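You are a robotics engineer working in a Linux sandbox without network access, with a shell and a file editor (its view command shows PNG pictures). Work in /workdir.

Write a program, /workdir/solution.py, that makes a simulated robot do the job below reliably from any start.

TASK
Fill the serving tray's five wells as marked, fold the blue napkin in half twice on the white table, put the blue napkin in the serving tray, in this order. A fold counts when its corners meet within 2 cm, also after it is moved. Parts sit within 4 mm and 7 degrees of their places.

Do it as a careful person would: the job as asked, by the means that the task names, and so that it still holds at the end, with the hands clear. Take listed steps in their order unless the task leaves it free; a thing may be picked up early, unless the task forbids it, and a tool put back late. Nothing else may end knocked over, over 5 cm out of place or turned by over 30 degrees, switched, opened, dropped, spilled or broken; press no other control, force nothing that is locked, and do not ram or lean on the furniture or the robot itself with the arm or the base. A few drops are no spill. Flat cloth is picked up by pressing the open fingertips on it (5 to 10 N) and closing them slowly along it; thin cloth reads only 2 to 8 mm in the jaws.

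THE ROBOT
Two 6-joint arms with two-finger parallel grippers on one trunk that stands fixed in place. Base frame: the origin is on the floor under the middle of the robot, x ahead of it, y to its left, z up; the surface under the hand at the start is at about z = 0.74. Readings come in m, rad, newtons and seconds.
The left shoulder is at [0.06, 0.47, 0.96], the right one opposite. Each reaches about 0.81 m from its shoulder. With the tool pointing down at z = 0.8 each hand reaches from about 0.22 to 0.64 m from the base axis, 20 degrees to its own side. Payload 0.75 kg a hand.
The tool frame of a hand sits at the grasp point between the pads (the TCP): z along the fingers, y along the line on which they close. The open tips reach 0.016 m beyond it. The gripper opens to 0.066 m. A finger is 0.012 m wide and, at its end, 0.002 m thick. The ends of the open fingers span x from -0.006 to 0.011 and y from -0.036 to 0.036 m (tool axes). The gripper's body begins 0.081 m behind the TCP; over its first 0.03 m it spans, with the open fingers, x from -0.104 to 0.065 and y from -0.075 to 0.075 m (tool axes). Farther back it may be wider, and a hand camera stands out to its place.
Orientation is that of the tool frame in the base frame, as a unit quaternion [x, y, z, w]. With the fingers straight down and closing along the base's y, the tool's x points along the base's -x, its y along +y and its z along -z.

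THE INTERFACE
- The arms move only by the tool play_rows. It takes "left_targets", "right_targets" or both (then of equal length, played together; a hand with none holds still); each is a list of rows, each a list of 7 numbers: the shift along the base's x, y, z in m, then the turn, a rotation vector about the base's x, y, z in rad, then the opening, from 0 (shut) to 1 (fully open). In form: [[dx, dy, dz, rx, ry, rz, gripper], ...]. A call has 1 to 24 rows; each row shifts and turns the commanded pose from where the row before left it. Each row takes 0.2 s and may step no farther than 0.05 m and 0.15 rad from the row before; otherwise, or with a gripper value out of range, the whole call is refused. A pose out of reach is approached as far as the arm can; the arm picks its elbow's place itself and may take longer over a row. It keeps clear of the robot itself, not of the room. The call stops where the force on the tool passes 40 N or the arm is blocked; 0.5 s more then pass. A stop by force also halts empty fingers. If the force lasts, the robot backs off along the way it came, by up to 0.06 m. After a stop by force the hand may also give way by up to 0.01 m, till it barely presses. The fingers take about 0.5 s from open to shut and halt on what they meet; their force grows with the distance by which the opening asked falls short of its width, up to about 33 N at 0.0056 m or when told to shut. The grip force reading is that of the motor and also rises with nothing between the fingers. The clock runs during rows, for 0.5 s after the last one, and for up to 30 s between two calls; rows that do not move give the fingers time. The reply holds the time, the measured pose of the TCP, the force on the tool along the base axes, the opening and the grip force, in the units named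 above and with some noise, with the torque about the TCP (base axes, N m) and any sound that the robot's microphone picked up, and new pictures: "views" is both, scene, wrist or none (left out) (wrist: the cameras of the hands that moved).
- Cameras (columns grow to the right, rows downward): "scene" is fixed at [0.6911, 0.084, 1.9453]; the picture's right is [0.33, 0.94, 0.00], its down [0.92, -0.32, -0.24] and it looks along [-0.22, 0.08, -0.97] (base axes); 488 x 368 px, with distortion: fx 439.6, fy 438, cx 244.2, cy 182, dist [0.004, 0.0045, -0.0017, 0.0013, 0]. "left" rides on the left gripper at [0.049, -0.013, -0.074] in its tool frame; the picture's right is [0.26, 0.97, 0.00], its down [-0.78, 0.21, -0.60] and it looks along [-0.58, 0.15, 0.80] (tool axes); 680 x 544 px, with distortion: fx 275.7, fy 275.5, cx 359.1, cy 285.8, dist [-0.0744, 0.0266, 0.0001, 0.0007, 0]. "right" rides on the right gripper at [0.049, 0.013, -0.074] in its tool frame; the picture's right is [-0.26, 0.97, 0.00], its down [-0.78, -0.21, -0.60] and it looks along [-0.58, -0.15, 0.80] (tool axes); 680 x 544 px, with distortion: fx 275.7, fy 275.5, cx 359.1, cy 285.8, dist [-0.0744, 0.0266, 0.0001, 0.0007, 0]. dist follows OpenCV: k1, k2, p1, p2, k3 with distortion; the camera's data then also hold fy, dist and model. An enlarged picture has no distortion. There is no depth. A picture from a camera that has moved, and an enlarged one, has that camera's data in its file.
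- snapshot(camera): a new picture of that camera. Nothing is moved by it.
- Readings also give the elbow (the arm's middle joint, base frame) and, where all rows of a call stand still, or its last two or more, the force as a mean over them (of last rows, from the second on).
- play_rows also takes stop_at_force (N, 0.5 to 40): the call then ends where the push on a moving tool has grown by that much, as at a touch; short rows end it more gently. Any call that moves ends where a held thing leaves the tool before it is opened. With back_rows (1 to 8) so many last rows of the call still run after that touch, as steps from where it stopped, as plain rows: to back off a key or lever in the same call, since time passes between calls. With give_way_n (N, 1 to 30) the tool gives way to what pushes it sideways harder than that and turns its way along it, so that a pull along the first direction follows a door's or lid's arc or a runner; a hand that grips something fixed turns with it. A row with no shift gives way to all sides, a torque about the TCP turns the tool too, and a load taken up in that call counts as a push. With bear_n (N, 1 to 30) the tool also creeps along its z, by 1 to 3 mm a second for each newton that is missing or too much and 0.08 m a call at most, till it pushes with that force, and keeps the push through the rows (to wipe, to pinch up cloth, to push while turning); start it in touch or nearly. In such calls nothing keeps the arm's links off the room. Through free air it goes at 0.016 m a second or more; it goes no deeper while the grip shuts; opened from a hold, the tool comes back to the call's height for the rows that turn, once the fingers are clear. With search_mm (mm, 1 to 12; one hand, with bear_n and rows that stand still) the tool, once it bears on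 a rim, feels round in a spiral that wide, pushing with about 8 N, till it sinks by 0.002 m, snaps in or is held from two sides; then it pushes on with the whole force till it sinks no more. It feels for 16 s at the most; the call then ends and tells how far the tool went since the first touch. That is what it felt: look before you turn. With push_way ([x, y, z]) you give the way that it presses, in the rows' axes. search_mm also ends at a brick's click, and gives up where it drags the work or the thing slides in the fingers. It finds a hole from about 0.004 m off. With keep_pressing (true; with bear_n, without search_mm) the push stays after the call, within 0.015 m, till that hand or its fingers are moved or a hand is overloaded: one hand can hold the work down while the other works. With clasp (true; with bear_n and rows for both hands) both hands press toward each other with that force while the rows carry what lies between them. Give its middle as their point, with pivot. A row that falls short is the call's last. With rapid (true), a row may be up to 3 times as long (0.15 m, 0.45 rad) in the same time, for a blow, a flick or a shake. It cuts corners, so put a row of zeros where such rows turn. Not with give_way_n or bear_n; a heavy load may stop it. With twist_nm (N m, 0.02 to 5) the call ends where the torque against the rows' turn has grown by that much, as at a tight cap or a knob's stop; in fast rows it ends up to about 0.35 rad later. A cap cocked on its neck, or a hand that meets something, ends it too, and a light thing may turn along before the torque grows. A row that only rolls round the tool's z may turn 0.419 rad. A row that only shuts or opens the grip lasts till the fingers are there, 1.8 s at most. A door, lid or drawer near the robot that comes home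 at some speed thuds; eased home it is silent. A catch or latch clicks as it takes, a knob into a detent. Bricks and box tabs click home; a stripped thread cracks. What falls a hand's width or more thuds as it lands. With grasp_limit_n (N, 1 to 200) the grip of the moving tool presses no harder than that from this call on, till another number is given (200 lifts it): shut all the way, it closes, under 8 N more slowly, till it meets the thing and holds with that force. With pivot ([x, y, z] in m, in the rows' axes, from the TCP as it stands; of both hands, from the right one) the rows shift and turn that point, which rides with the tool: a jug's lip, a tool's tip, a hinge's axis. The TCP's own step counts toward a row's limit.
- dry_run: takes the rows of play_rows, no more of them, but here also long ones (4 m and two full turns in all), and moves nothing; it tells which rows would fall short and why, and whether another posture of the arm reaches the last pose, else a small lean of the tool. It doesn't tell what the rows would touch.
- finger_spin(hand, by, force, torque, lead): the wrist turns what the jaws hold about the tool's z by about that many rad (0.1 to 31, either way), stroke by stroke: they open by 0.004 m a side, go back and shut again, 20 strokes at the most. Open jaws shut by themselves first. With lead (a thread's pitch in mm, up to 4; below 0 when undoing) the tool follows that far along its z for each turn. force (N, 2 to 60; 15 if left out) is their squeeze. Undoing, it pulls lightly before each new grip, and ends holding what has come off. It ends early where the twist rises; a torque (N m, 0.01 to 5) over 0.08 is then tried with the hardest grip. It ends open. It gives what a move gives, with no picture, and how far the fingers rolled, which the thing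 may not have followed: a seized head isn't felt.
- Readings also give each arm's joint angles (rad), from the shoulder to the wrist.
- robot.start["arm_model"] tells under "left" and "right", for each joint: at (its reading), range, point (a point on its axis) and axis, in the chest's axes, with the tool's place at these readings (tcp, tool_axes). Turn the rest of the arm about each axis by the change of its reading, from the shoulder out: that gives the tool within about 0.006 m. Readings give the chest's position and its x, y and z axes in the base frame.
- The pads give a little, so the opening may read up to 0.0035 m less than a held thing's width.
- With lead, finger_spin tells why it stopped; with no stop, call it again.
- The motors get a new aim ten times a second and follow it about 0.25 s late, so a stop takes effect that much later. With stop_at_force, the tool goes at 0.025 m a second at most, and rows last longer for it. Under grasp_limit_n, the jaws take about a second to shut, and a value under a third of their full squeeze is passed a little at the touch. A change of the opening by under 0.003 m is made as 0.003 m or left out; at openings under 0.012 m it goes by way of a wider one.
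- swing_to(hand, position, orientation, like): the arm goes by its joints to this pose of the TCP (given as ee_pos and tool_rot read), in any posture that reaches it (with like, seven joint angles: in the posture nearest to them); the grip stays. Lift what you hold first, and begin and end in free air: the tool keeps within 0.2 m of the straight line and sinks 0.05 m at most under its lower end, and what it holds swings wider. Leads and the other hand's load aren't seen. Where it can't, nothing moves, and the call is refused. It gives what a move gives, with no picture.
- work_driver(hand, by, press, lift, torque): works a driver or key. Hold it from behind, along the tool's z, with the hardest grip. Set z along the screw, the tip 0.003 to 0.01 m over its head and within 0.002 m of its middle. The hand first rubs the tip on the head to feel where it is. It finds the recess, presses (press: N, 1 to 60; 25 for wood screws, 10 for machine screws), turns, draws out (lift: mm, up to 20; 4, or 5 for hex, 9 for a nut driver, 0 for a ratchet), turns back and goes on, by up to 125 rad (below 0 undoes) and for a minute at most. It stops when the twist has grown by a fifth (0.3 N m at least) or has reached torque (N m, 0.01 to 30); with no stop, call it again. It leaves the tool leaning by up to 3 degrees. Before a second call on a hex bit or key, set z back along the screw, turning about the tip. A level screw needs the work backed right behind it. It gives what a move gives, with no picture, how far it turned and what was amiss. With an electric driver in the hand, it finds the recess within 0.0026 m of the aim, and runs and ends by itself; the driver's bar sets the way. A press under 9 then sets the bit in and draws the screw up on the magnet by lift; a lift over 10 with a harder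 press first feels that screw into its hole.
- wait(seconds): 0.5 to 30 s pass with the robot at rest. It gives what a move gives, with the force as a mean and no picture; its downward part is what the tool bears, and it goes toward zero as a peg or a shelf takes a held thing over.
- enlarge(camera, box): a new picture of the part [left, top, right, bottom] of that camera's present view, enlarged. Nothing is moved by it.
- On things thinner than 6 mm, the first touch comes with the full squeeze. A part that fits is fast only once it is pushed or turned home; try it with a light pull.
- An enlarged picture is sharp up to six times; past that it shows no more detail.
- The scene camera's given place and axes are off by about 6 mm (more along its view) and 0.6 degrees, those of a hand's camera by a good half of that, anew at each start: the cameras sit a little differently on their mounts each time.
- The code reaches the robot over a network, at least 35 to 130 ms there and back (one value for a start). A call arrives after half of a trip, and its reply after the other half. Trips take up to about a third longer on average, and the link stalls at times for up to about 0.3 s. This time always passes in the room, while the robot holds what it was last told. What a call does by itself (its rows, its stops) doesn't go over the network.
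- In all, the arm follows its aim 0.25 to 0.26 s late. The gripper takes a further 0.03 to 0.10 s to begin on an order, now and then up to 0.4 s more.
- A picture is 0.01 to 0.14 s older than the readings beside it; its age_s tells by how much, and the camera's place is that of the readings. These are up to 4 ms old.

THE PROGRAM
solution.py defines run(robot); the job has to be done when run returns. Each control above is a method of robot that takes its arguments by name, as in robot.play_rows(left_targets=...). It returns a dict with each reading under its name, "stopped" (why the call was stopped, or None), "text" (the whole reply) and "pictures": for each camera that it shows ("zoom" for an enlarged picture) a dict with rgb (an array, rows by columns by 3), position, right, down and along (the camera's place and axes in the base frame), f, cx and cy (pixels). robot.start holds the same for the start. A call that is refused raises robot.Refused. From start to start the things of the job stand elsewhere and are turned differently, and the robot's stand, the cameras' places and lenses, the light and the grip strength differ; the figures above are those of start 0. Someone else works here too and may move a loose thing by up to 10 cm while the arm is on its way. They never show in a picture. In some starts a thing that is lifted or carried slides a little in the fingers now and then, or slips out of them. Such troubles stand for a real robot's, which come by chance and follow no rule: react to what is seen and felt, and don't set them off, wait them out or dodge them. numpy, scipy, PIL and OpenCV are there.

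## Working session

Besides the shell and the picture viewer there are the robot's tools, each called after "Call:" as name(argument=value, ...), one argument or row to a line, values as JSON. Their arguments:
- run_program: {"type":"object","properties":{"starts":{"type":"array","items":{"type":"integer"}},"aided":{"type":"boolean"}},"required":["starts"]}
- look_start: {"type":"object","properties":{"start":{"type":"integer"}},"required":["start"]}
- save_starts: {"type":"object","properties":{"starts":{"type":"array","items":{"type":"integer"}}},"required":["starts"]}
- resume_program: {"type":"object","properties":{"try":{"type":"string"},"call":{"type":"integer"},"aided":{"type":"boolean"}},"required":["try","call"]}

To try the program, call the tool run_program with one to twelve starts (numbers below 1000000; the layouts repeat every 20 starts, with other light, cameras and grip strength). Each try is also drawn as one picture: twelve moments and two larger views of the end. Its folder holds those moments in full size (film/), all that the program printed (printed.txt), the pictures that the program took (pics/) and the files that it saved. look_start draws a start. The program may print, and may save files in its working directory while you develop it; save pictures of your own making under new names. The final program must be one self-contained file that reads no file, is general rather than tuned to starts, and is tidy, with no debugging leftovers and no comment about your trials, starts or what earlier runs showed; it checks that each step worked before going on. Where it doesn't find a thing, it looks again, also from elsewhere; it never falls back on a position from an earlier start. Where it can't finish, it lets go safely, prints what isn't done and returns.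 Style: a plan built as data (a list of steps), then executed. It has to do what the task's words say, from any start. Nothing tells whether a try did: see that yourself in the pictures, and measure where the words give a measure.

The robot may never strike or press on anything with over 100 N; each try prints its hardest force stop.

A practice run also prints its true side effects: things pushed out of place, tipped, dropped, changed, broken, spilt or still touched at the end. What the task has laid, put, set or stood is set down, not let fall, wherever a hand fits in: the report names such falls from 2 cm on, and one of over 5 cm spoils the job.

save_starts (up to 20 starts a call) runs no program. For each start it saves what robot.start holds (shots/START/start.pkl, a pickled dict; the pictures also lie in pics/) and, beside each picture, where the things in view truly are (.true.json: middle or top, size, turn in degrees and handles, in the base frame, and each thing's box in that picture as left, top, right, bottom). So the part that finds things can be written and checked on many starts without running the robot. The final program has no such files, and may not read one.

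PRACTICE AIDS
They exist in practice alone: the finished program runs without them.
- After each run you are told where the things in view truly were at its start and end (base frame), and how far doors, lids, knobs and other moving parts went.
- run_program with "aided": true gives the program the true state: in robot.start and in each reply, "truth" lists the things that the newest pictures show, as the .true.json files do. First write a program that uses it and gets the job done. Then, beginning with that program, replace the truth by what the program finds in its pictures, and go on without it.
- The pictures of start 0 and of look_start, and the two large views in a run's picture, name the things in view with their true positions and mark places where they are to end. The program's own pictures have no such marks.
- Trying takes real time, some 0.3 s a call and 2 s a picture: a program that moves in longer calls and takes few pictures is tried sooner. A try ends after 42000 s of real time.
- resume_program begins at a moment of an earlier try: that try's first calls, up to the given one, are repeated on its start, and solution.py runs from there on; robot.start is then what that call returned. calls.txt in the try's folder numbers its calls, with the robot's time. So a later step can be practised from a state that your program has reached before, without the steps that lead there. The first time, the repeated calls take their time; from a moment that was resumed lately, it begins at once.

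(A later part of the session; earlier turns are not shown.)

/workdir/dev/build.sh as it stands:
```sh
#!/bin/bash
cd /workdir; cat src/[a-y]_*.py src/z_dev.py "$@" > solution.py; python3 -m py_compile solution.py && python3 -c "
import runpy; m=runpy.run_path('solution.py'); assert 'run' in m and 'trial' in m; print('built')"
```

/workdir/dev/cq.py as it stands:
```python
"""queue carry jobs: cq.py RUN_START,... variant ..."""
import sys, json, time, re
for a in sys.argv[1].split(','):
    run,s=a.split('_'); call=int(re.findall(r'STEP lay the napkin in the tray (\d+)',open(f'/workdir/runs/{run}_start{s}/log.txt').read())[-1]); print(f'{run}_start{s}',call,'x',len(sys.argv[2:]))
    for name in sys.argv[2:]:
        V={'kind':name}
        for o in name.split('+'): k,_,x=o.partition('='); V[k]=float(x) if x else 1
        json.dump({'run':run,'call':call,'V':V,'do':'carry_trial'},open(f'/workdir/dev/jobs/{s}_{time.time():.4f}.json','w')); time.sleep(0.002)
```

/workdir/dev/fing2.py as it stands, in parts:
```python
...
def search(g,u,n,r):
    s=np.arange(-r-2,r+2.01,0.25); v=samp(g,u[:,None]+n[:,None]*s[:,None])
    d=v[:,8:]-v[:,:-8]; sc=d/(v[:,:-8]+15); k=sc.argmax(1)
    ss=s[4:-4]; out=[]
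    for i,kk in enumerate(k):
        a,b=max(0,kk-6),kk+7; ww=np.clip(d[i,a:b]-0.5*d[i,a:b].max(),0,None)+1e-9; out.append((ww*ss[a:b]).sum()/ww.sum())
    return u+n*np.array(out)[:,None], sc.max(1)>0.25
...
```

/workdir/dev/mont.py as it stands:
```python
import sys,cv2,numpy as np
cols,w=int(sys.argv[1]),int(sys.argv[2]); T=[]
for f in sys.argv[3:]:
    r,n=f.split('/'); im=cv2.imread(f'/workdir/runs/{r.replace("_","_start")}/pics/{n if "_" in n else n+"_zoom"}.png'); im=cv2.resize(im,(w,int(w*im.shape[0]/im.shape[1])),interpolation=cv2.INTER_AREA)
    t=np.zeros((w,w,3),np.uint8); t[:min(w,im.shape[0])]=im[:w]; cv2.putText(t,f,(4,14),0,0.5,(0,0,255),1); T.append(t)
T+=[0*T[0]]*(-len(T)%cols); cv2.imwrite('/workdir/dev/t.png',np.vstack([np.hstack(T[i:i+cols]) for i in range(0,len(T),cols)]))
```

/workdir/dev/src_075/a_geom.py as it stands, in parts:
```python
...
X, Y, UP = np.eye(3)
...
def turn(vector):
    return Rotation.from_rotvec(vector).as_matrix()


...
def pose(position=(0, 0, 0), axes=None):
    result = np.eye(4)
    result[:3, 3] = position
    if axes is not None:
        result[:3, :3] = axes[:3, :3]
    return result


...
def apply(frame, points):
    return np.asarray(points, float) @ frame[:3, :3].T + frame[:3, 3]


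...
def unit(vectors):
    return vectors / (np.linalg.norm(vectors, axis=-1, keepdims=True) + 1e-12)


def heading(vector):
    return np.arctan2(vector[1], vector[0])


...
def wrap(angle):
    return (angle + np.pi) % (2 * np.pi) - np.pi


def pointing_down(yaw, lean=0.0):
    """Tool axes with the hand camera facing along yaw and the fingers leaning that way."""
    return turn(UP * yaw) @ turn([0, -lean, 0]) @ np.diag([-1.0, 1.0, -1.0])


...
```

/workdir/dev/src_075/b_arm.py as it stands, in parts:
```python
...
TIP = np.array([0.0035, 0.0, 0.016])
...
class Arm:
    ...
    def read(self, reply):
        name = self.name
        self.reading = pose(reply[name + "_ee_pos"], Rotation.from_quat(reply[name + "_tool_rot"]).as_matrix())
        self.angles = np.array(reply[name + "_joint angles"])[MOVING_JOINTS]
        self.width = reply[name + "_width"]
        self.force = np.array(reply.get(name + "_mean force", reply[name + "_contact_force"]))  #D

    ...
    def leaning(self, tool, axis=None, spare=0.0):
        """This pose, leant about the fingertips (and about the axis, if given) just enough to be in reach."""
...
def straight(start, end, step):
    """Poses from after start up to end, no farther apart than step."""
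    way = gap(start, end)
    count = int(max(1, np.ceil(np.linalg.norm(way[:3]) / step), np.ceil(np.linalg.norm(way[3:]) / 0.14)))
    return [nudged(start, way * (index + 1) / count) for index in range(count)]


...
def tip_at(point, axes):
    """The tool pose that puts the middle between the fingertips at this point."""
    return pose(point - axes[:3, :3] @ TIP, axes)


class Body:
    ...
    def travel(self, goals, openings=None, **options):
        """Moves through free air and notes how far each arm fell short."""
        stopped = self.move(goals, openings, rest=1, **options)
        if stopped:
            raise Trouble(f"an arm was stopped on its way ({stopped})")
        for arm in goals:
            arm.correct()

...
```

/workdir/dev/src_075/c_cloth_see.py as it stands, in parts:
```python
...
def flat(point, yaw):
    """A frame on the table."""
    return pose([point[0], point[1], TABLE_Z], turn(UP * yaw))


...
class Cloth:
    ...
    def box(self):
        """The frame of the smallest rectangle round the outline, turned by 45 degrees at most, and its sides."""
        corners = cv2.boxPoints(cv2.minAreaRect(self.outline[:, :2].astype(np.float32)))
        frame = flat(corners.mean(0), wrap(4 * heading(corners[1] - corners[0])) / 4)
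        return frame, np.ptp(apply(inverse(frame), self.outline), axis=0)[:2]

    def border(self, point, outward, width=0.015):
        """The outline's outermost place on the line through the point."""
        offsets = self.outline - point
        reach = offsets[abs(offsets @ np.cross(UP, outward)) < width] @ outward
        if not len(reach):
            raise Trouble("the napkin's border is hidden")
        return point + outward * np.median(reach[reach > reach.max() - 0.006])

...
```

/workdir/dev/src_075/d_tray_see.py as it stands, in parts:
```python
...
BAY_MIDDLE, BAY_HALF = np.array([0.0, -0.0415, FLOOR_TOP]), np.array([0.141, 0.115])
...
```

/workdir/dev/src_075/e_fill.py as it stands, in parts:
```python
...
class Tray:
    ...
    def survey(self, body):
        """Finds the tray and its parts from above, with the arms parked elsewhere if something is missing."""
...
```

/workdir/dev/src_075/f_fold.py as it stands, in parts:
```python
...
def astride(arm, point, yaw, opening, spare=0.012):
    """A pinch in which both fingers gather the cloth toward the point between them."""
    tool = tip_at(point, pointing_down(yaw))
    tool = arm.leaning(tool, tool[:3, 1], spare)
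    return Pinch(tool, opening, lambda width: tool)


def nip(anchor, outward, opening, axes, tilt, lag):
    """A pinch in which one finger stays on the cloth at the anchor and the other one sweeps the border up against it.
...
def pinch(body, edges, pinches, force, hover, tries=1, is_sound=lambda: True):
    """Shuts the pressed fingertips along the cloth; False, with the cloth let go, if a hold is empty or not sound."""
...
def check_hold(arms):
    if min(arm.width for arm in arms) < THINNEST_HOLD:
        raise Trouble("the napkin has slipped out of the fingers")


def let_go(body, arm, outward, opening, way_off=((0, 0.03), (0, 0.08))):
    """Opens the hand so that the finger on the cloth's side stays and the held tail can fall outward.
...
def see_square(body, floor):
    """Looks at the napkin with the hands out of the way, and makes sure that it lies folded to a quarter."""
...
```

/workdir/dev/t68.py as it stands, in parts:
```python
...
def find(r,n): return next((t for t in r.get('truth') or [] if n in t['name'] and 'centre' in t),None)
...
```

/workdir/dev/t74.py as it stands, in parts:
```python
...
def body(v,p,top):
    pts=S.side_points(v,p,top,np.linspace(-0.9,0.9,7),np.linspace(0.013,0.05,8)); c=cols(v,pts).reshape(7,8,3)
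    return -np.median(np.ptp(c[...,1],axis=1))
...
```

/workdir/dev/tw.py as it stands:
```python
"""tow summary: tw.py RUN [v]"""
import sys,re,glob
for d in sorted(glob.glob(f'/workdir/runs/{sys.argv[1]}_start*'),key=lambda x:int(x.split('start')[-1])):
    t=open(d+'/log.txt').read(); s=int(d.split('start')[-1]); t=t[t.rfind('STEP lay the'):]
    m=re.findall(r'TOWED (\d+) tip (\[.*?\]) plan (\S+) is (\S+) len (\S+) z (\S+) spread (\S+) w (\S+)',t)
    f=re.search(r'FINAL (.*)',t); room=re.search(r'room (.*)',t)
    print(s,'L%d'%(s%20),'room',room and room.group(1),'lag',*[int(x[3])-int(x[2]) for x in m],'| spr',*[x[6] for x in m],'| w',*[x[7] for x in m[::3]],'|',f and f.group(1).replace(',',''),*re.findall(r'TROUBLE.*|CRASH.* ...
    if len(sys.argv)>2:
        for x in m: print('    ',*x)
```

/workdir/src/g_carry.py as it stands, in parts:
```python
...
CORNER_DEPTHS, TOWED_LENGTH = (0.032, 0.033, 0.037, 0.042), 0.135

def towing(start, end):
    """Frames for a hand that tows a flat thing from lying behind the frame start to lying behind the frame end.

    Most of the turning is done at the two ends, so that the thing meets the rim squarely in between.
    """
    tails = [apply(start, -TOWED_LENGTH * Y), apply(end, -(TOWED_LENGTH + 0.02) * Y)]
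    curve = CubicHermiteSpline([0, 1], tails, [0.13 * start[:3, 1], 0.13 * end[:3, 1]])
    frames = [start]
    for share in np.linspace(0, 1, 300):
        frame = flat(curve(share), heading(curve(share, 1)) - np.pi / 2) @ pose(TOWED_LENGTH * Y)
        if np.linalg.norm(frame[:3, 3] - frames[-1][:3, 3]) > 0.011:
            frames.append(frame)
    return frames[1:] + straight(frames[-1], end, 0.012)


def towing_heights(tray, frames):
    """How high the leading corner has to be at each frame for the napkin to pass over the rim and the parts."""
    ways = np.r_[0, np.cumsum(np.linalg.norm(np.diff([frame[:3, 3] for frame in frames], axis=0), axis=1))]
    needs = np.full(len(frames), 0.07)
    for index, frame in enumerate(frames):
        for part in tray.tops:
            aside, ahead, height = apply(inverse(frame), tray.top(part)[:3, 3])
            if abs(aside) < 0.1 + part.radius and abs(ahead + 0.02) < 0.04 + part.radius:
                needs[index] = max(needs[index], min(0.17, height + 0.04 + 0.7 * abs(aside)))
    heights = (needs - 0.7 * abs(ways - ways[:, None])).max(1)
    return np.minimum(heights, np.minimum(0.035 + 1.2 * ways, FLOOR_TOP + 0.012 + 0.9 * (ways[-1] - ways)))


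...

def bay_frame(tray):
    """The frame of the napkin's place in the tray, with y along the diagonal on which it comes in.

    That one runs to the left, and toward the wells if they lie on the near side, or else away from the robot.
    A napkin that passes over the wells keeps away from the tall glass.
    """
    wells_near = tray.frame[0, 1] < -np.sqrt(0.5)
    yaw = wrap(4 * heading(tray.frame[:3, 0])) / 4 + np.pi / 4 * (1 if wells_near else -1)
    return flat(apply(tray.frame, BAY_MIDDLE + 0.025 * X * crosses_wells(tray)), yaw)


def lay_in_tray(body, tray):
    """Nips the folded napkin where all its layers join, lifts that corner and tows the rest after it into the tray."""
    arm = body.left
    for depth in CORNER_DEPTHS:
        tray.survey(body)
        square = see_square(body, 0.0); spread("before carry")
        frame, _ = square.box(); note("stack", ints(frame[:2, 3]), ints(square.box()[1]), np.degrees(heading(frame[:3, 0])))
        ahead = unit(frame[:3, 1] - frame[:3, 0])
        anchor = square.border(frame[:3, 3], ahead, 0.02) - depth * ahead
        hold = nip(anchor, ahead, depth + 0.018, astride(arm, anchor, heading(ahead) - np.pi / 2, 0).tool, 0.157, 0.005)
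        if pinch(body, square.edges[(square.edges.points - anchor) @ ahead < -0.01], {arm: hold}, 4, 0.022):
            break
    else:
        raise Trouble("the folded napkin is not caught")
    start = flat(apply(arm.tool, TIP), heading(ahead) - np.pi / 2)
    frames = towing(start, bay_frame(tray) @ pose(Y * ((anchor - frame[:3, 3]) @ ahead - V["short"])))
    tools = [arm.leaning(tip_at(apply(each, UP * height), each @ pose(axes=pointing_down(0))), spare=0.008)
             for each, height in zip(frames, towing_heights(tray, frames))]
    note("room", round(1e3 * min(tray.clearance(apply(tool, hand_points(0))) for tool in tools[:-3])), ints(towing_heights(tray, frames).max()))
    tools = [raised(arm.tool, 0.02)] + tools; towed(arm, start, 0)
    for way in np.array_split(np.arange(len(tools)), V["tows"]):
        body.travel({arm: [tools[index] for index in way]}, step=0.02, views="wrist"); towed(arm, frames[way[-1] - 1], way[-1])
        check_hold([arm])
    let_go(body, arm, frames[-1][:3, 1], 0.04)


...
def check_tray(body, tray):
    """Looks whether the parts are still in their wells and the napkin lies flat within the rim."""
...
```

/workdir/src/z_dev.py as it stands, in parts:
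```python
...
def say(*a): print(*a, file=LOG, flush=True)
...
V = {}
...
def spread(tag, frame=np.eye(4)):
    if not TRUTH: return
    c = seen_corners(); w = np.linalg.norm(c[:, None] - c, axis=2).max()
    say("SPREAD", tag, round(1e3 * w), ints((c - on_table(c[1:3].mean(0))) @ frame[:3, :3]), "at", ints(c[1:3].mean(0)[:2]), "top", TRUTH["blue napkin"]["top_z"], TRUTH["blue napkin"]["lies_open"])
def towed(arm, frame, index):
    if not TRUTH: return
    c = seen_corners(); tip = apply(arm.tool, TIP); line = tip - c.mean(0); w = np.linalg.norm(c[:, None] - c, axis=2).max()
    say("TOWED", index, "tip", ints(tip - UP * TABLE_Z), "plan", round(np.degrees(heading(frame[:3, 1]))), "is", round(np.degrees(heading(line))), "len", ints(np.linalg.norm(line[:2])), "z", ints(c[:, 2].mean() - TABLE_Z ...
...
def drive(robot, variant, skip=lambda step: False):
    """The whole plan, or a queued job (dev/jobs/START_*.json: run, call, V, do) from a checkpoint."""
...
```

View /workdir/dev/t.png

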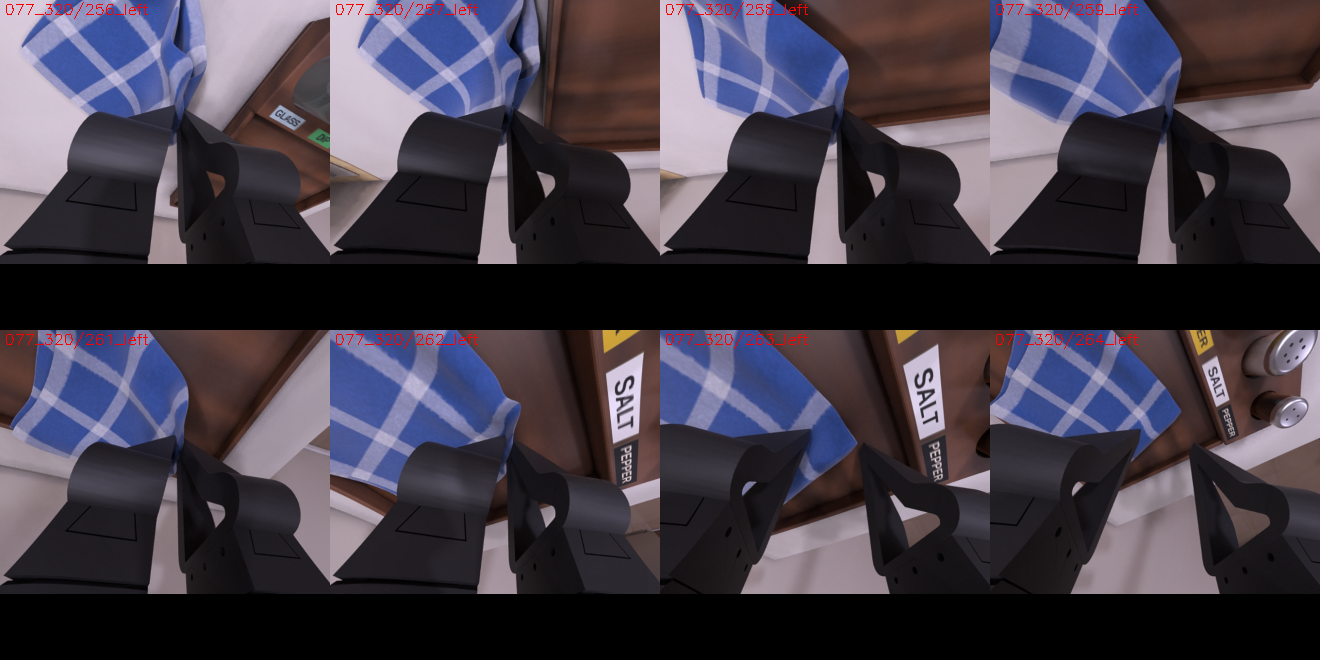

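```bash
cd /workdir; python3 - <<'E'
s=open('src/g_carry.py').read()
a=s.index('def towing('); b=s.index('def towing_heights')
s=s[:a]+'''def towing(start, end, sweep):
    """Frames for a hand that tows a flat thing from lying behind the frame start to lying behind the frame end.

    The smaller the sweep, the more of the turning is done at the two ends.
    """
    tails = [apply(start, -TOWED_LENGTH * Y), apply(end, -(TOWED_LENGTH + sweep / 7) * Y)]
    curve = CubicHermiteSpline([0, 1], tails, [sweep * start[:3, 1], sweep * end[:3, 1]])
    frames = [start]
    for share in np.linspace(0, 1, 300):
        frame = flat(curve(share), heading(curve(share, 1)) - np.pi / 2) @ pose(TOWED_LENGTH * Y)
        if np.linalg.norm(frame[:3, 3] - frames[-1][:3, 3]) > 0.011:
            frames.append(frame)
    return frames[1:] + straight(frames[-1], end, 0.012)


'''+s[b:]
a=s.index('def bay_frame('); b=s.index('def lay_in_tray')
s=s[:a]+'''def passes_glass(tray):
    """Whether the row of wells lies on the near side, so that the napkin has to go round the tall glass."""
    return tray.frame[0, 1] < -np.sqrt(0.5)


def bay_frame(tray):
    """The frame of the napkin's place in the tray, with y along the diagonal on which it comes in."""
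    yaw = wrap(4 * heading(tray.frame[:3, 0])) / 4 + np.pi / 4 * (1 if passes_glass(tray) else -1)
    return flat(apply(tray.frame, BAY_MIDDLE), yaw)


'''+s[b:]
s=s.replace('''    frames = towing(start, bay_frame(tray) @ pose(Y * ((anchor - frame[:3, 3]) @ ahead - V["short"])))
''','''    sweep, veer = (0.14, 0.12) if passes_glass(tray) else (0.28, 0.04)
    frames = towing(start, bay_frame(tray) @ pose(Y * ((anchor - frame[:3, 3]) @ ahead), turn(-UP * veer)), sweep)
''')
open('src/g_carry.py','w').write(s)
E
cat > dev/e32.py <<'E'
def carry_trial(body, tray, weave):
    arm = body.left; g = V.get; say("STEP lay the (job)")
    if not g("hang"): lay_in_tray(body, tray); return check_tray(body, tray)
    tray.survey(body)
    square = see_square(body, 0.0); spread("before carry")
    frame, sides = square.box(); depth = g("d", 32) / 1e3
    ahead = unit(frame[:3, 1] - frame[:3, 0]); anchor = square.border(frame[:3, 3], ahead, 0.02) - depth * ahead
    hold = nip(anchor, ahead, depth + 0.018, astride(arm, anchor, heading(ahead) - np.pi / 2, 0).tool, 0.157, 0.005)
    if not pinch(body, square.edges[(square.edges.points - anchor) @ ahead < -0.01], {arm: hold}, 4, 0.022): return say("RESULT MISSED")
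    start = flat(apply(arm.tool, TIP), heading(ahead) - np.pi / 2); end = bay_frame(tray) @ pose(Y * ((anchor - frame[:3, 3]) @ ahead))
    top = g("top", 310) / 1e3; r = g("r", 270) / 270
    legs = [[start @ pose([0, 0, 0.03]), start @ pose([0, 0, 0.14])], [start @ pose([0, -0.04, 0.2]), start @ pose([0, -0.06, top])], [end @ pose([0, -0.27 * r, top])],
            [end @ pose([0, -0.27 * r, 0.258]), end @ pose([0, -0.22 * r, 0.235]), end @ pose([0, -0.17 * r, 0.2])], [end @ pose([0, -0.12 * r, 0.155]), end @ pose([0, -0.07 * r, 0.1])], [end @ pose([0, -0.03 * r, 0.05]), end @ pose([0, 0, 0.018])]]
    towed(arm, start, 0)
    for leg in legs:
        body.travel({arm: [arm.leaning(tip_at(f[:3, 3], f @ pose(axes=pointing_down(0))), spare=0.008) for f in leg]}, step=0.015, views="both"); towed(arm, leg[-1], 1)
        check_hold([arm])
    let_go(body, arm, end[:3, 1], 0.04); check_tray(body, tray)
def trial(robot): drive(robot, lambda s: {})
E
dev/build.sh dev/e32.py; python3 dev/cq.py 077_387 hang
```

```text
built
077_start387 152 x 1
```

Call:
resume_program(
  try="077_start387",
  call=152,
  aided=true,
)

```text
start 387: the program ran to its end; ended at 321 s after 24 calls; force stops 0; side effects: none; picture: runs/078_start387/film.png
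truly, at the start (base frame, m): serving tray middle [0.461, 0.385, 0.756], turned 177.0 degrees; juice glass middle [0.377, 0.399, 0.786], turned 177.0 degrees; green dip pot middle [0.427, 0.492, 0.769], turned 177.0 degrees; yellow butter pot middle [0.526, 0.487, 0.767], turned 177.0 degrees; white salt shaker middle [0.557, 0.39, 0.773], turned 177.0 degrees; black pepper shaker middle [0.472, 0.394, 0.773], turned 177.0 degrees; blue napkin middle [0.481, -0.078, 0.74], its own corners [[0.306, 0.119, 0.741], [0.288, -0.244, 0.741], [0.647, -0.268, 0.741], [0.665, 0.094, 0.741]], 100% lying open; white table top [0.57, 0.13, 0.74], turned -90.0 degrees; serving tray top [0.463, 0.426, 0.746], turned 177.0 degrees
truly, at the end (base frame, m): serving tray middle [0.461, 0.385, 0.756], turned 177.0 degrees; juice glass middle [0.566, 0.253, 0.798], turned 174.0 degrees; green dip pot middle [0.497, 0.255, 0.781], turned 139.0 degrees; yellow butter pot middle [0.434, 0.258, 0.779], turned 152.0 degrees; white salt shaker middle [0.382, 0.262, 0.785], turned 152.0 degrees; black pepper shaker middle [0.334, 0.262, 0.785], turned 154.0 degrees; blue napkin middle [0.476, 0.414, 0.754], its own corners [[0.416, 0.314, 0.752], [0.42, 0.312, 0.766], [0.401, 0.319, 0.75], [0.42, 0.319, 0.751]], 23% lying open; white table top [0.57, 0.13, 0.74], turned -90.0 degrees; serving tray top [0.463, 0.426, 0.746], turned 177.0 degrees; yellow screw cap middle [0.33, -0.493, 0.757], turned 0.0 degrees; blue screw cap middle [0.33, -0.558, 0.757], turned 0.0 degrees; red screw cap middle [0.33, -0.428, 0.757], turned 0.0 degrees; green screw cap middle [0.33, -0.623, 0.757], turned 0.0 degrees; white dripper middle [0.405, -0.501, 0.76], turned 0.0 degrees; white dripper middle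 [0.405, -0.453, 0.76], turned 0.0 degrees; white dripper middle [0.405, -0.549, 0.76], turned 0.0 degrees
```

```bash
cd /workdir; python3 dev/tw.py 078 v; grep SPREAD runs/078_start387/log.txt; python3 dev/mont.py 4 330 $(for n in $(ls runs/078_start387/pics | grep -E "(scene|zoom).png" | tail -10 | sed 's/.png//' | sed -n '1,6p;10p'); do echo 078_387/$n; done)
```

```text
387 L7 room None lag 2 14 -225 122 31 12 13 | spr 9 9 37 23 23 22 25 | w 4.9 2.6 2.6 | seated 5 margins [54 20] [62 1] sides [169 196] off [19 -1] turn 9
     0 [408, 57, 4] 141 143 207 2 9 4.9
     1 [414, 59, 142] 141 155 106 2 9 2.6
     1 [458, 17, 311] 141 -84 36 96 37 2.6
     1 [342, 303, 311] 42 164 47 97 23 2.6
     1 [413, 369, 201] 42 73 69 35 23 2.6
     1 [486, 433, 102] 42 54 146 29 22 2.6
     1 [539, 481, 21] 42 55 200 15 25 2.6
SPREAD before carry 9 [[8, 0, 2], [1, 2, 1], [-1, -2, 1], [-2, -2, 2]] at [566, -71] top 0.766 0.27
SPREAD END 26 [[6, -2, 12], [10, -4, 26], [-10, 4, 10], [10, 3, 11]] at [420, 317] top 0.778 0.23
```

View /workdir/dev/t.png

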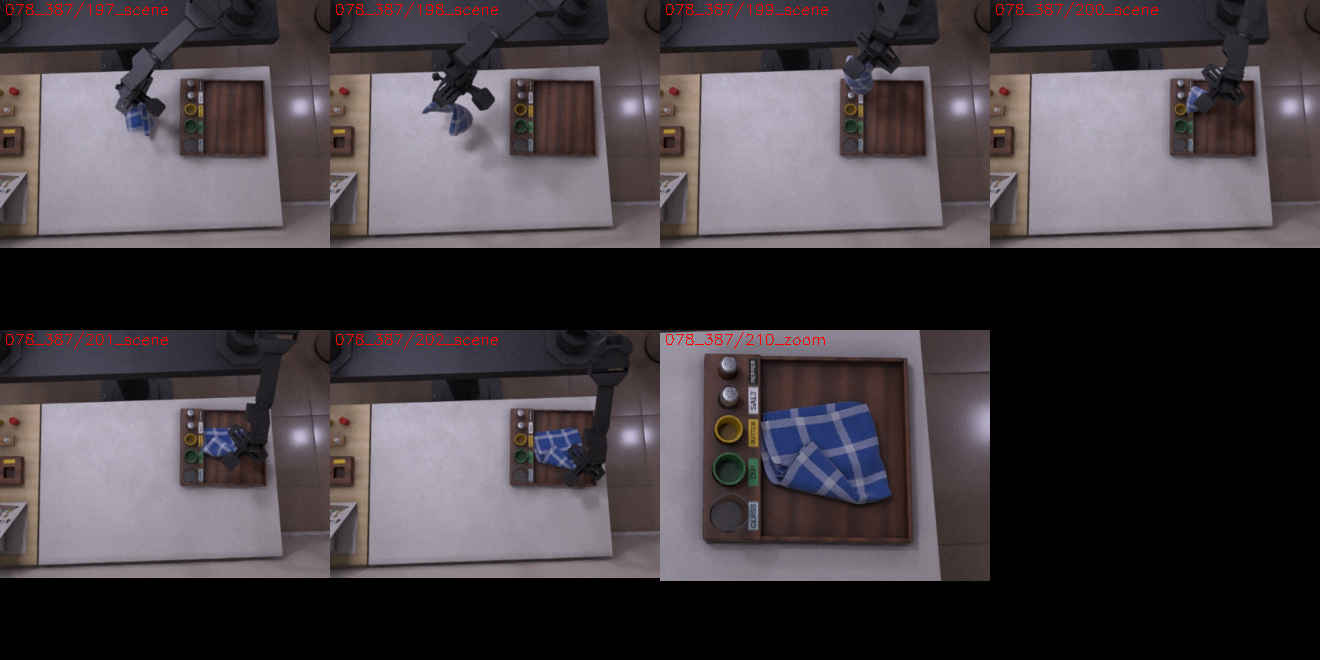

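```bash
cd /workdir; cat > dev/e33.py <<'E'
_heights, _towing, _bay = towing_heights, towing, bay_frame
def towing_heights(tray, frames): return np.minimum(_heights(tray, frames), V.get("cap", 170) / 1e3)
def towing(start, end, sweep): return _towing(start, end, V.get("sweep", sweep * 1e3) / 1e3)
def bay_frame(tray): return pose(V.get("shift", 0) / 1e3 * tray.frame[:3, 0]) @ _bay(tray)
def carry_trial(body, tray, weave):
    say("STEP lay the (job)", V.get("kind")); lay_in_tray(body, tray); check_tray(body, tray)
def trial(robot): drive(robot, lambda s: {})
E
dev/build.sh dev/e33.py; ls dev/jobs | grep -v taken; python3 dev/cq.py 077_387 cap=170 cap=120 cap=120+shift=30 cap=170+shift=30
```

```text
built
077_start387 152 x 4
```

Call:
resume_program(
  try="077_start387",
  call=152,
  aided=true,
)

```text
start 387: the program ran to its end; ended at 316 s after 24 calls; force stops 0; side effects: none; picture: runs/079_start387/film.png
truly, at the start (base frame, m): serving tray middle [0.461, 0.385, 0.756], turned 177.0 degrees; juice glass middle [0.377, 0.399, 0.786], turned 177.0 degrees; green dip pot middle [0.427, 0.492, 0.769], turned 177.0 degrees; yellow butter pot middle [0.526, 0.487, 0.767], turned 177.0 degrees; white salt shaker middle [0.557, 0.39, 0.773], turned 177.0 degrees; black pepper shaker middle [0.472, 0.394, 0.773], turned 177.0 degrees; blue napkin middle [0.481, -0.078, 0.74], its own corners [[0.306, 0.119, 0.741], [0.288, -0.244, 0.741], [0.647, -0.268, 0.741], [0.665, 0.094, 0.741]], 100% lying open; white table top [0.57, 0.13, 0.74], turned -90.0 degrees; serving tray top [0.463, 0.426, 0.746], turned 177.0 degrees
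truly, at the end (base frame, m): serving tray middle [0.461, 0.385, 0.756], turned 177.0 degrees; juice glass middle [0.566, 0.253, 0.798], turned 174.0 degrees; green dip pot middle [0.497, 0.255, 0.781], turned 139.0 degrees; yellow butter pot middle [0.434, 0.258, 0.779], turned 152.0 degrees; white salt shaker middle [0.382, 0.262, 0.785], turned 152.0 degrees; black pepper shaker middle [0.334, 0.262, 0.785], turned 154.0 degrees; blue napkin middle [0.465, 0.428, 0.749], its own corners [[0.373, 0.348, 0.749], [0.368, 0.346, 0.747], [0.372, 0.354, 0.748], [0.372, 0.357, 0.749]], 25% lying open; white table top [0.57, 0.13, 0.74], turned -90.0 degrees; serving tray top [0.463, 0.426, 0.746], turned 177.0 degrees; yellow screw cap middle [0.33, -0.493, 0.757], turned 0.0 degrees; blue screw cap middle [0.33, -0.558, 0.757], turned 0.0 degrees; red screw cap middle [0.33, -0.428, 0.757], turned 0.0 degrees; green screw cap middle [0.33, -0.623, 0.757], turned 0.0 degrees; white dripper middle [0.405, -0.501, 0.76], turned 0.0 degrees; white dripper middle [0.405, -0.453, 0.76], turned 0.0 degrees; white dripper middle [0.405, -0.549, 0.76], turned 0.0 degrees
```

Call:
resume_program(
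  try="077_start387",
  call=152,
  aided=true,
)

```text
start 387: the program ran to its end; ended at 321 s after 24 calls; force stops 0; side effects: none; picture: runs/080_start387/film.png
truly, at the start (base frame, m): serving tray middle [0.461, 0.385, 0.756], turned 177.0 degrees; juice glass middle [0.377, 0.399, 0.786], turned 177.0 degrees; green dip pot middle [0.427, 0.492, 0.769], turned 177.0 degrees; yellow butter pot middle [0.526, 0.487, 0.767], turned 177.0 degrees; white salt shaker middle [0.557, 0.39, 0.773], turned 177.0 degrees; black pepper shaker middle [0.472, 0.394, 0.773], turned 177.0 degrees; blue napkin middle [0.481, -0.078, 0.74], its own corners [[0.306, 0.119, 0.741], [0.288, -0.244, 0.741], [0.647, -0.268, 0.741], [0.665, 0.094, 0.741]], 100% lying open; white table top [0.57, 0.13, 0.74], turned -90.0 degrees; serving tray top [0.463, 0.426, 0.746], turned 177.0 degrees
truly, at the end (base frame, m): serving tray middle [0.461, 0.385, 0.756], turned 177.0 degrees; juice glass middle [0.566, 0.253, 0.798], turned 174.0 degrees; green dip pot middle [0.497, 0.255, 0.781], turned 139.0 degrees; yellow butter pot middle [0.434, 0.258, 0.779], turned 152.0 degrees; white salt shaker middle [0.379, 0.269, 0.788], turned 155.0 degrees; black pepper shaker middle [0.333, 0.271, 0.788], turned 155.0 degrees; blue napkin middle [0.466, 0.424, 0.749], its own corners [[0.378, 0.343, 0.749], [0.375, 0.333, 0.747], [0.375, 0.341, 0.748], [0.377, 0.351, 0.749]], 26% lying open; white table top [0.57, 0.13, 0.74], turned -90.0 degrees; serving tray top [0.463, 0.426, 0.746], turned 177.0 degrees; yellow screw cap middle [0.33, -0.493, 0.757], turned 0.0 degrees; blue screw cap middle [0.33, -0.558, 0.757], turned 0.0 degrees; red screw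 cap middle [0.33, -0.428, 0.757], turned 0.0 degrees; green screw cap middle [0.33, -0.623, 0.757], turned 0.0 degrees; white dripper middle [0.405, -0.501, 0.76], turned 0.0 degrees; white dripper middle [0.405, -0.453, 0.76], turned 0.0 degrees; white dripper middle [0.405, -0.549, 0.76], turned 0.0 degrees
```

Call:
resume_program(
  try="077_start387",
  call=152,
  aided=true,
)

```text
start 387: the program ran to its end; ended at 321 s after 24 calls; force stops 0; side effects: none; picture: runs/081_start387/film.png
truly, at the start (base frame, m): serving tray middle [0.461, 0.385, 0.756], turned 177.0 degrees; juice glass middle [0.377, 0.399, 0.786], turned 177.0 degrees; green dip pot middle [0.427, 0.492, 0.769], turned 177.0 degrees; yellow butter pot middle [0.526, 0.487, 0.767], turned 177.0 degrees; white salt shaker middle [0.557, 0.39, 0.773], turned 177.0 degrees; black pepper shaker middle [0.472, 0.394, 0.773], turned 177.0 degrees; blue napkin middle [0.481, -0.078, 0.74], its own corners [[0.306, 0.119, 0.741], [0.288, -0.244, 0.741], [0.647, -0.268, 0.741], [0.665, 0.094, 0.741]], 100% lying open; white table top [0.57, 0.13, 0.74], turned -90.0 degrees; serving tray top [0.463, 0.426, 0.746], turned 177.0 degrees
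truly, at the end (base frame, m): serving tray middle [0.461, 0.385, 0.756], turned 177.0 degrees; juice glass middle [0.566, 0.253, 0.798], turned 174.0 degrees; green dip pot middle [0.497, 0.255, 0.781], turned 139.0 degrees; yellow butter pot middle [0.434, 0.258, 0.779], turned 152.0 degrees; white salt shaker middle [0.382, 0.262, 0.785], turned 152.0 degrees; black pepper shaker middle [0.331, 0.271, 0.788], turned 157.0 degrees; blue napkin middle [0.428, 0.438, 0.749], its own corners [[0.328, 0.369, 0.749], [0.321, 0.367, 0.747], [0.324, 0.371, 0.748], [0.327, 0.38, 0.749]], 27% lying open; white table top [0.57, 0.13, 0.74], turned -90.0 degrees; serving tray top [0.463, 0.426, 0.746], turned 177.0 degrees; yellow screw cap middle [0.33, -0.493, 0.757], turned 0.0 degrees; blue screw cap middle [0.33, -0.558, 0.757], turned 0.0 degrees; red screw cap middle [0.33, -0.428, 0.757], turned 0.0 degrees; green screw cap middle [0.33, -0.623, 0.757], turned 0.0 degrees; white dripper middle [0.405, -0.501, 0.76], turned 0.0 degrees; white dripper middle [0.405, -0.453, 0.76], turned 0.0 degrees; white dripper middle [0.405, -0.549, 0.76], turned 0.0 degrees
```

Call:
resume_program(
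  try="077_start387",
  call=152,
  aided=true,
)

```text
start 387: the program ran to its end; ended at 322 s after 24 calls; force stops 0; side effects: none; picture: runs/082_start387/film.png
truly, at the start (base frame, m): serving tray middle [0.461, 0.385, 0.756], turned 177.0 degrees; juice glass middle [0.377, 0.399, 0.786], turned 177.0 degrees; green dip pot middle [0.427, 0.492, 0.769], turned 177.0 degrees; yellow butter pot middle [0.526, 0.487, 0.767], turned 177.0 degrees; white salt shaker middle [0.557, 0.39, 0.773], turned 177.0 degrees; black pepper shaker middle [0.472, 0.394, 0.773], turned 177.0 degrees; blue napkin middle [0.481, -0.078, 0.74], its own corners [[0.306, 0.119, 0.741], [0.288, -0.244, 0.741], [0.647, -0.268, 0.741], [0.665, 0.094, 0.741]], 100% lying open; white table top [0.57, 0.13, 0.74], turned -90.0 degrees; serving tray top [0.463, 0.426, 0.746], turned 177.0 degrees
truly, at the end (base frame, m): serving tray middle [0.461, 0.385, 0.756], turned 177.0 degrees; juice glass middle [0.566, 0.253, 0.798], turned 174.0 degrees; green dip pot middle [0.497, 0.255, 0.781], turned 139.0 degrees; yellow butter pot middle [0.434, 0.258, 0.779], turned 152.0 degrees; white salt shaker middle [0.382, 0.262, 0.785], turned 152.0 degrees; black pepper shaker middle [0.334, 0.269, 0.788], turned 138.0 degrees; blue napkin middle [0.434, 0.43, 0.75], its own corners [[0.337, 0.353, 0.748], [0.338, 0.345, 0.747], [0.339, 0.357, 0.748], [0.339, 0.363, 0.748]], 26% lying open; white table top [0.57, 0.13, 0.74], turned -90.0 degrees; serving tray top [0.463, 0.426, 0.746], turned 177.0 degrees; yellow screw cap middle [0.33, -0.493, 0.757], turned 0.0 degrees; blue screw cap middle [0.33, -0.558, 0.757], turned 0.0 degrees; red screw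 cap middle [0.33, -0.428, 0.757], turned 0.0 degrees; green screw cap middle [0.33, -0.623, 0.757], turned 0.0 degrees; white dripper middle [0.405, -0.501, 0.76], turned 0.0 degrees; white dripper middle [0.405, -0.453, 0.76], turned 0.0 degrees; white dripper middle [0.405, -0.549, 0.76], turned 0.0 degrees
```

```bash
cd /workdir; for r in 079 080 081 082; do grep -h "STEP lay" runs/${r}_*/log.txt; python3 dev/tw.py $r; grep -h "SPREAD END" runs/${r}_*/log.txt; done; python3 dev/mont.py 4 330 $(for r in 079 080 081 082; do echo ${r}_387/$(ls runs/${r}_start387/pics | grep zoom.png | tail -1 | cut -c1-3); done)
```

```text
STEP lay the (job) cap=170
387 L7 room 40 170 lag 1 3 -5 2 -2 -2 -1 | spr 9 8 9 11 13 11 13 | w 2.3 2.3 2.3 | seated 5 margins [51 22] [52 24] sides [180 184] off [0 1] turn 0
SPREAD END 12 [[3, -2, 9], [-2, -4, 7], [2, 4, 8], [2, 7, 9]] at [380, 352] top 0.772 0.25
STEP lay the (job) cap=120
387 L7 room 40 120 lag 2 10 6 2 10 1 2 | spr 9 9 8 13 17 15 20 | w 4.3 2.6 2.6 | seated 4 margins [46 23] [46 16] sides [181 186] off [1 -1] turn 4 TROUBLE a part has left its well
SPREAD END 18 [[3, 6, 9], [0, -4, 7], [0, 4, 8], [2, 14, 9]] at [385, 338] top 0.775 0.26
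STEP lay the (job) cap=120+shift=30
387 L7 room 40 120 lag 2 10 1 -3 -22 -16 -8 | spr 9 8 8 15 16 16 16 | w 4.3 3.5 3.5 | seated 4 margins [84 5] [4 24] sides [181 185] off [-13 2] turn -7 TROUBLE a part has left its well
SPREAD END 15 [[6, 0, 9], [-2, -2, 7], [2, 2, 8], [5, 11, 9]] at [332, 371] top 0.77 0.27
STEP lay the (job) cap=170+shift=30
387 L7 room 40 169 lag 2 13 7 -6 -13 -5 -2 | spr 8 8 10 19 16 16 18 | w 3.5 2.9 3.2 | seated 4 margins [81 22] [21 24] sides [179 184] off [-1 0] turn 0 TROUBLE a part has left its well
SPREAD END 18 [[-2, 2, 8], [-1, -6, 7], [1, 6, 8], [1, 12, 8]] at [348, 353] top 0.779 0.26
```

View /workdir/dev/t.png

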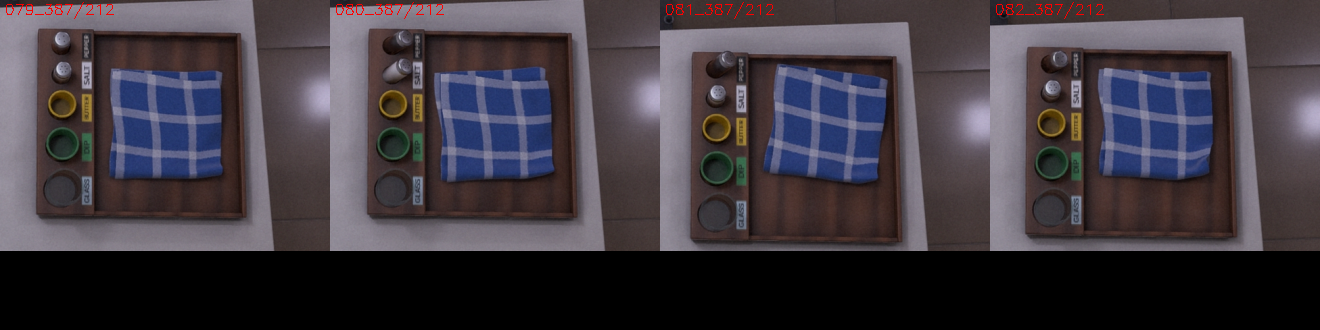

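```bash
cd /workdir; for r in 076_start305 077_start328 076_start303 076_start309 077_start324 077_start323 077_start335; do echo "== $r"; sed -n '/STEP take the folded/,/STEP lay the/p' runs/$r/log.txt | grep -E "AT (shut|drawn|laid)|held|yaw|test lift|SPREAD left" | cut -c1-190; done
```

```text
== 076_start305
AT shut tip off [-1, -3, 5] corners from goal [[38, 29, 23], [41, -335, 1], [42, -340, 1], [33, 22, 25]] top 0.768 w 1.8
    held [41, 31, -11]
    test lift 1.8
AT drawn tip off [-59, 225, 187] corners from goal [[-23, 260, 194], [0, 5, 1], [-1, 1, 1], [-24, 248, 203]] top 0.945 w 1.8
    yaw 2.5642255902644657 -0.36265243740055236
AT laid tip off [-39, 39, 16] corners from goal [[-1, 67, 28], [-4, 0, 1], [-4, -4, 1], [-5, 55, 35]] top 0.775 w 1.8
SPREAD left off 20 [[2, -16, 1], [0, 3, 1], [0, -3, 2], [-6, -16, 1]] at [565, -93] top 0.767 0.26
== 077_start328
AT shut tip off [-1, -1, 4] corners from goal [[44, 24, 20], [41, -336, 1], [41, -338, 2], [33, 20, 22]] top 0.765 w 2.1
    held [40, 29, -8]
    test lift 1.9
AT drawn tip off [-48, 216, 189] corners from goal [[-1, 240, 198], [0, 1, 1], [0, 0, 2], [-11, 232, 206]] top 0.946 w 2.1
    yaw 5.560002567069973 0.7603849783554548
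AT laid tip off [-37, 40, 14] corners from goal [[3, 70, 18], [2, -2, 1], [2, -3, 2], [-4, 58, 30]] top 0.78 w 2.1
SPREAD left off 20 [[10, -16, 1], [0, 1, 1], [0, -1, 2], [1, -16, 1]] at [551, -72] top 0.762 0.27
== 076_start303
AT shut tip off [-1, 1, 2] corners from goal [[45, 26, 19], [41, -335, 1], [40, -339, 1], [30, 22, 21]] top 0.764 w 2.1
    held [41, 28, -7]
    test lift 1.8
AT drawn tip off [-49, 217, 187] corners from goal [[-1, 240, 195], [0, 2, 1], [-1, 0, 1], [-15, 233, 203]] top 0.944 w 2.1
    yaw 8.596199285944735 1.3730348804731978
AT laid tip off [-43, 38, 13] corners from goal [[1, 63, 24], [2, 9, 1], [2, 6, 1], [-11, 53, 33]] top 0.776 w 2.1
SPREAD left off 14 [[6, -10, 1], [0, 1, 1], [0, -1, 1], [-6, -11, 2]] at [564, -54] top 0.766 0.26
== 076_start309
AT shut tip off [-1, 1, 2] corners from goal [[45, 27, 14], [42, -337, 1], [43, -338, 2], [34, 23, 19]] top 0.762 w 1.9
    held [40, 28, -7]
    test lift 1.9
AT drawn tip off [-55, 226, 187] corners from goal [[-12, 256, 186], [-1, 2, 1], [0, 1, 2], [-20, 250, 199]] top 0.943 w 1.9
    yaw 4.166049056578375 1.2953494500771565
AT laid tip off [-40, 39, 14] corners from goal [[-3, 72, 10], [-8, -4, 1], [-7, -5, 2], [-6, 58, 25]] top 0.773 w 1.9
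SPREAD left off 17 [[10, -7, 8], [0, 1, 1], [0, -1, 2], [-5, -14, 2]] at [559, -90] top 0.759 0.27
== 077_start324
AT shut tip off [-1, 0, 4] corners from goal [[43, 26, 22], [38, -335, 1], [40, -339, 2], [33, 21, 22]] top 0.766 w 2.0
    held [41, 28, -9]
    test lift 2.2
AT drawn tip off [-58, 228, 188] corners from goal [[-13, 256, 197], [-2, 4, 1], [0, 1, 2], [-22, 247, 203]] top 0.945 w 2.0
    yaw 3.3730172232832527 0.6188795546933954
AT laid tip off [-37, 41, 12] corners from goal [[6, 65, 27], [-2, 4, 1], [0, 0, 2], [-3, 56, 31]] top 0.775 w 2.0
SPREAD left off 10 [[10, 0, 3], [0, 2, 1], [0, -2, 2], [2, 0, 3]] at [550, -77] top 0.765 0.27
== 077_start323
AT shut tip off [-1, -2, 3] corners from goal [[45, 26, 18], [43, -337, 1], [42, -339, 1], [33, 20, 24]] top 0.766 w 2.0
    held [44, 30, -8]
    test lift 1.8
AT drawn tip off [-54, 218, 189] corners from goal [[-6, 244, 196], [0, 2, 1], [-1, 0, 1], [-18, 237, 206]] top 0.946 w 2.0
    yaw 6.610903441528482 0.7939793434504607
AT laid tip off [-41, 41, 13] corners from goal [[6, 64, 29], [1, 2, 1], [0, 0, 1], [-7, 58, 34]] top 0.774 w 2.0
SPREAD left off 10 [[8, 1, 2], [1, 1, 1], [-1, -1, 1], [-2, -1, 2]] at [566, -76] top 0.767 0.27
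== 077_start335
AT shut tip off [-2, -1, 3] corners from goal [[43, 27, 17], [40, -336, 1], [39, -340, 1], [30, 20, 22]] top 0.765 w 2.1
    held [42, 28, -8]
    test lift 1.9
AT drawn tip off [-59, 224, 187] corners from goal [[-12, 249, 193], [0, 3, 1], [-1, 0, 1], [-25, 241, 202]] top 0.944 w 2.0
    yaw 4.821635852483383 1.3320553320593715
AT laid tip off [-39, 42, 12] corners from goal [[7, 65, 24], [1, 3, 1], [0, -1, 1], [-6, 55, 32]] top 0.772 w 2.0
SPREAD left off 12 [[9, 3, 5], [1, 1, 1], [-1, -1, 1], [-3, 2, 4]] at [558, -82] top 0.766 0.27
```

```bash
cd /workdir; cat > dev/t108.py <<'E'
import sys,re,glob,ast,numpy as np
for run in sys.argv[1:]:
  for d in sorted(glob.glob(f'/workdir/runs/{run}_start*')):
    t=open(d+'/log.txt').read(); a=t.find('AT laid')
    if a<0: continue
    t=t[a:t.find('STEP lay the')]; yaw=np.radians(float(re.findall(r'yaw (\S+)',open(d+'/log.txt').read())[-1])); R=np.array([[np.cos(yaw),-np.sin(yaw),0],[np.sin(yaw),np.cos(yaw),0],[0,0,1]])
    o=[]
    c=np.array(ast.literal_eval(re.search(r'goal (\[\[.*?\]\])',t).group(1))); c=c-c[1:3].mean(0); o.append(c[[0,3]][:,1:].ravel().astype(int).tolist())
    for m in re.findall(r'NAPKIN opened (\[\[.*?\]\])',t):
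        c=np.array(ast.literal_eval(m)); c=(c-c[1:3].mean(0))@R; o.append(c[[0,3]][:,1:].ravel().round().astype(int).tolist())
    m=re.search(r'SPREAD left off (\d+) (\[\[.*?\]\])',t); c=np.array(ast.literal_eval(m.group(2)))
    print(d[-12:].replace('_start',' '),*[' '.join(f'{v:3d}' for v in x)+' |' for x in o],' '.join(f'{v:3d}' for v in c[[0,3]][:,1:].ravel()),'=',m.group(1))
E
python3 dev/t108.py 076 077
```

```text
076 300  60  24  52  30 |  60  24  52  32 |  -3   0  -3   0 |  -3   2  -3   2 = 12
076 301  68  16  51  28 |  68  16  50  28 |  48  18  -6   2 |  -6   5  -6   4 = 12
076 302  61  26  52  33 |  60  26  51  33 |  -3   2  -3   1 |  -3   3  -3   2 = 10
076 303  55  23  45  32 |  55  23  45  32 |  -9   0 -11   1 | -10   1 -11   2 = 14
076 305  69  27  57  34 |  68  26  55  34 | -16   0 -16   0 | -16   1 -16   1 = 20
076 309  76   8  62  23 |  75  10  62  22 |  -7   6 -14   0 |  -7   8 -14   2 = 17
076 311  65  24  51  33 |  65  24  52  33 |  -6   1  -7   1 |  -6   2  -7   2 = 12
076 313  54  28  49  29 |  53  28  49  30 |  -2   0  -6   0 |  -2   2  -6   2 = 11
076 314  62  24  53  30 |  63  24  52  30 |   2   1   1   1 |   2   2   1   2 = 9
076 318  62  29  54  33 |  61  29  53  32 |  -3   2  -2   1 |  -3   3  -2   2 = 11
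076 319  66  26  52  31 |  66  27  52  32 |  -4   2  -4   1 |  -4   3  -4   2 = 9
076 367  60  26  52  30 |  60  26  53  30 |   0   1  -1   2 |   0   2  -1   3 = 9
077 320  66  24  54  33 |  66  24  53  32 |   1   0   1   1 |   1   1   1   2 = 12
077 321  54  29  51  27 |  53  30  50  28 |  36  30  -6   4 |  -3   3  -6   3 = 13
077 323  63  28  57  33 |  62  28  55  34 |   1   1  -1   1 |   1   2  -1   2 = 10
077 324  63  25  54  29 |  62  26  54  30 |   0   2   0   2 |   0   3   0   3 = 10
077 326  56  24  46  30 |  55  23  46  30 |  -2   0  -5   0 |  -2   1  -5   1 = 10
077 328  72  16  60  28 |  71  16  60  28 |  71  10  56  24 | -16   1 -16   1 = 20
077 330  63  27  56  29 |  61  28  55  29 |   3   2   4   1 |   3   3   4   2 = 10
077 334  65  23  57  30 |  64  24  56  32 |   3   0   2   2 |   3   1   2   3 = 13
077 335  64  23  54  31 |  64  24  54  31 |   3   4   2   3 |   3   5   2   4 = 12
077 337  60  27  55  31 |  58  28  54  32 |   2   0  -1   2 |   2   1  -1   3 = 12
077 339  75  20  56  32 |  74  20  55  32 |  -4   2  -2   1 |  -4   3  -2   2 = 8
077 387  62  30  57  32 |  62  30  57  32 |   0   1  -1   1 |   0   2  -1   2 = 9
```

```bash
cd /workdir; cat > dev/t109.py <<'E'
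import sys,re,glob,cv2,numpy as np,pickle
T=[]
for a in sys.argv[1:]:
    d='/workdir/runs/'+a.replace('_','_start'); t=open(d+'/log.txt').read(); i=t.find('AT laid'); j=t.find('SPREAD left off')
    # pictures: the last left pictures before the swing
    fs=sorted(glob.glob(d+'/pics/*.png')); k=[n for n,f in enumerate(fs) if f.endswith('_scene.png') and fs[n-1].endswith(('left.png','right.png')) and fs[n-1].split('/')[-1][:3]==f.split('/')[-1][:3]]
    L=[f for f in fs[k[-1]-2:] if f.endswith('left.png')][:3]
    for f in L:
        im=cv2.resize(cv2.imread(f)[60:460,130:590],(330,287),interpolation=cv2.INTER_AREA); cv2.putText(im,a+' '+f.split('/')[-1][:3],(4,16),0,0.5,(0,0,255),1); T.append(im)
cv2.imwrite('/workdir/dev/t.png',np.vstack([np.hstack(T[i:i+3]) for i in range(0,len(T),3)]))
E
python3 dev/t109.py 077_328 076_305 077_324
```

```text
(no output)
```

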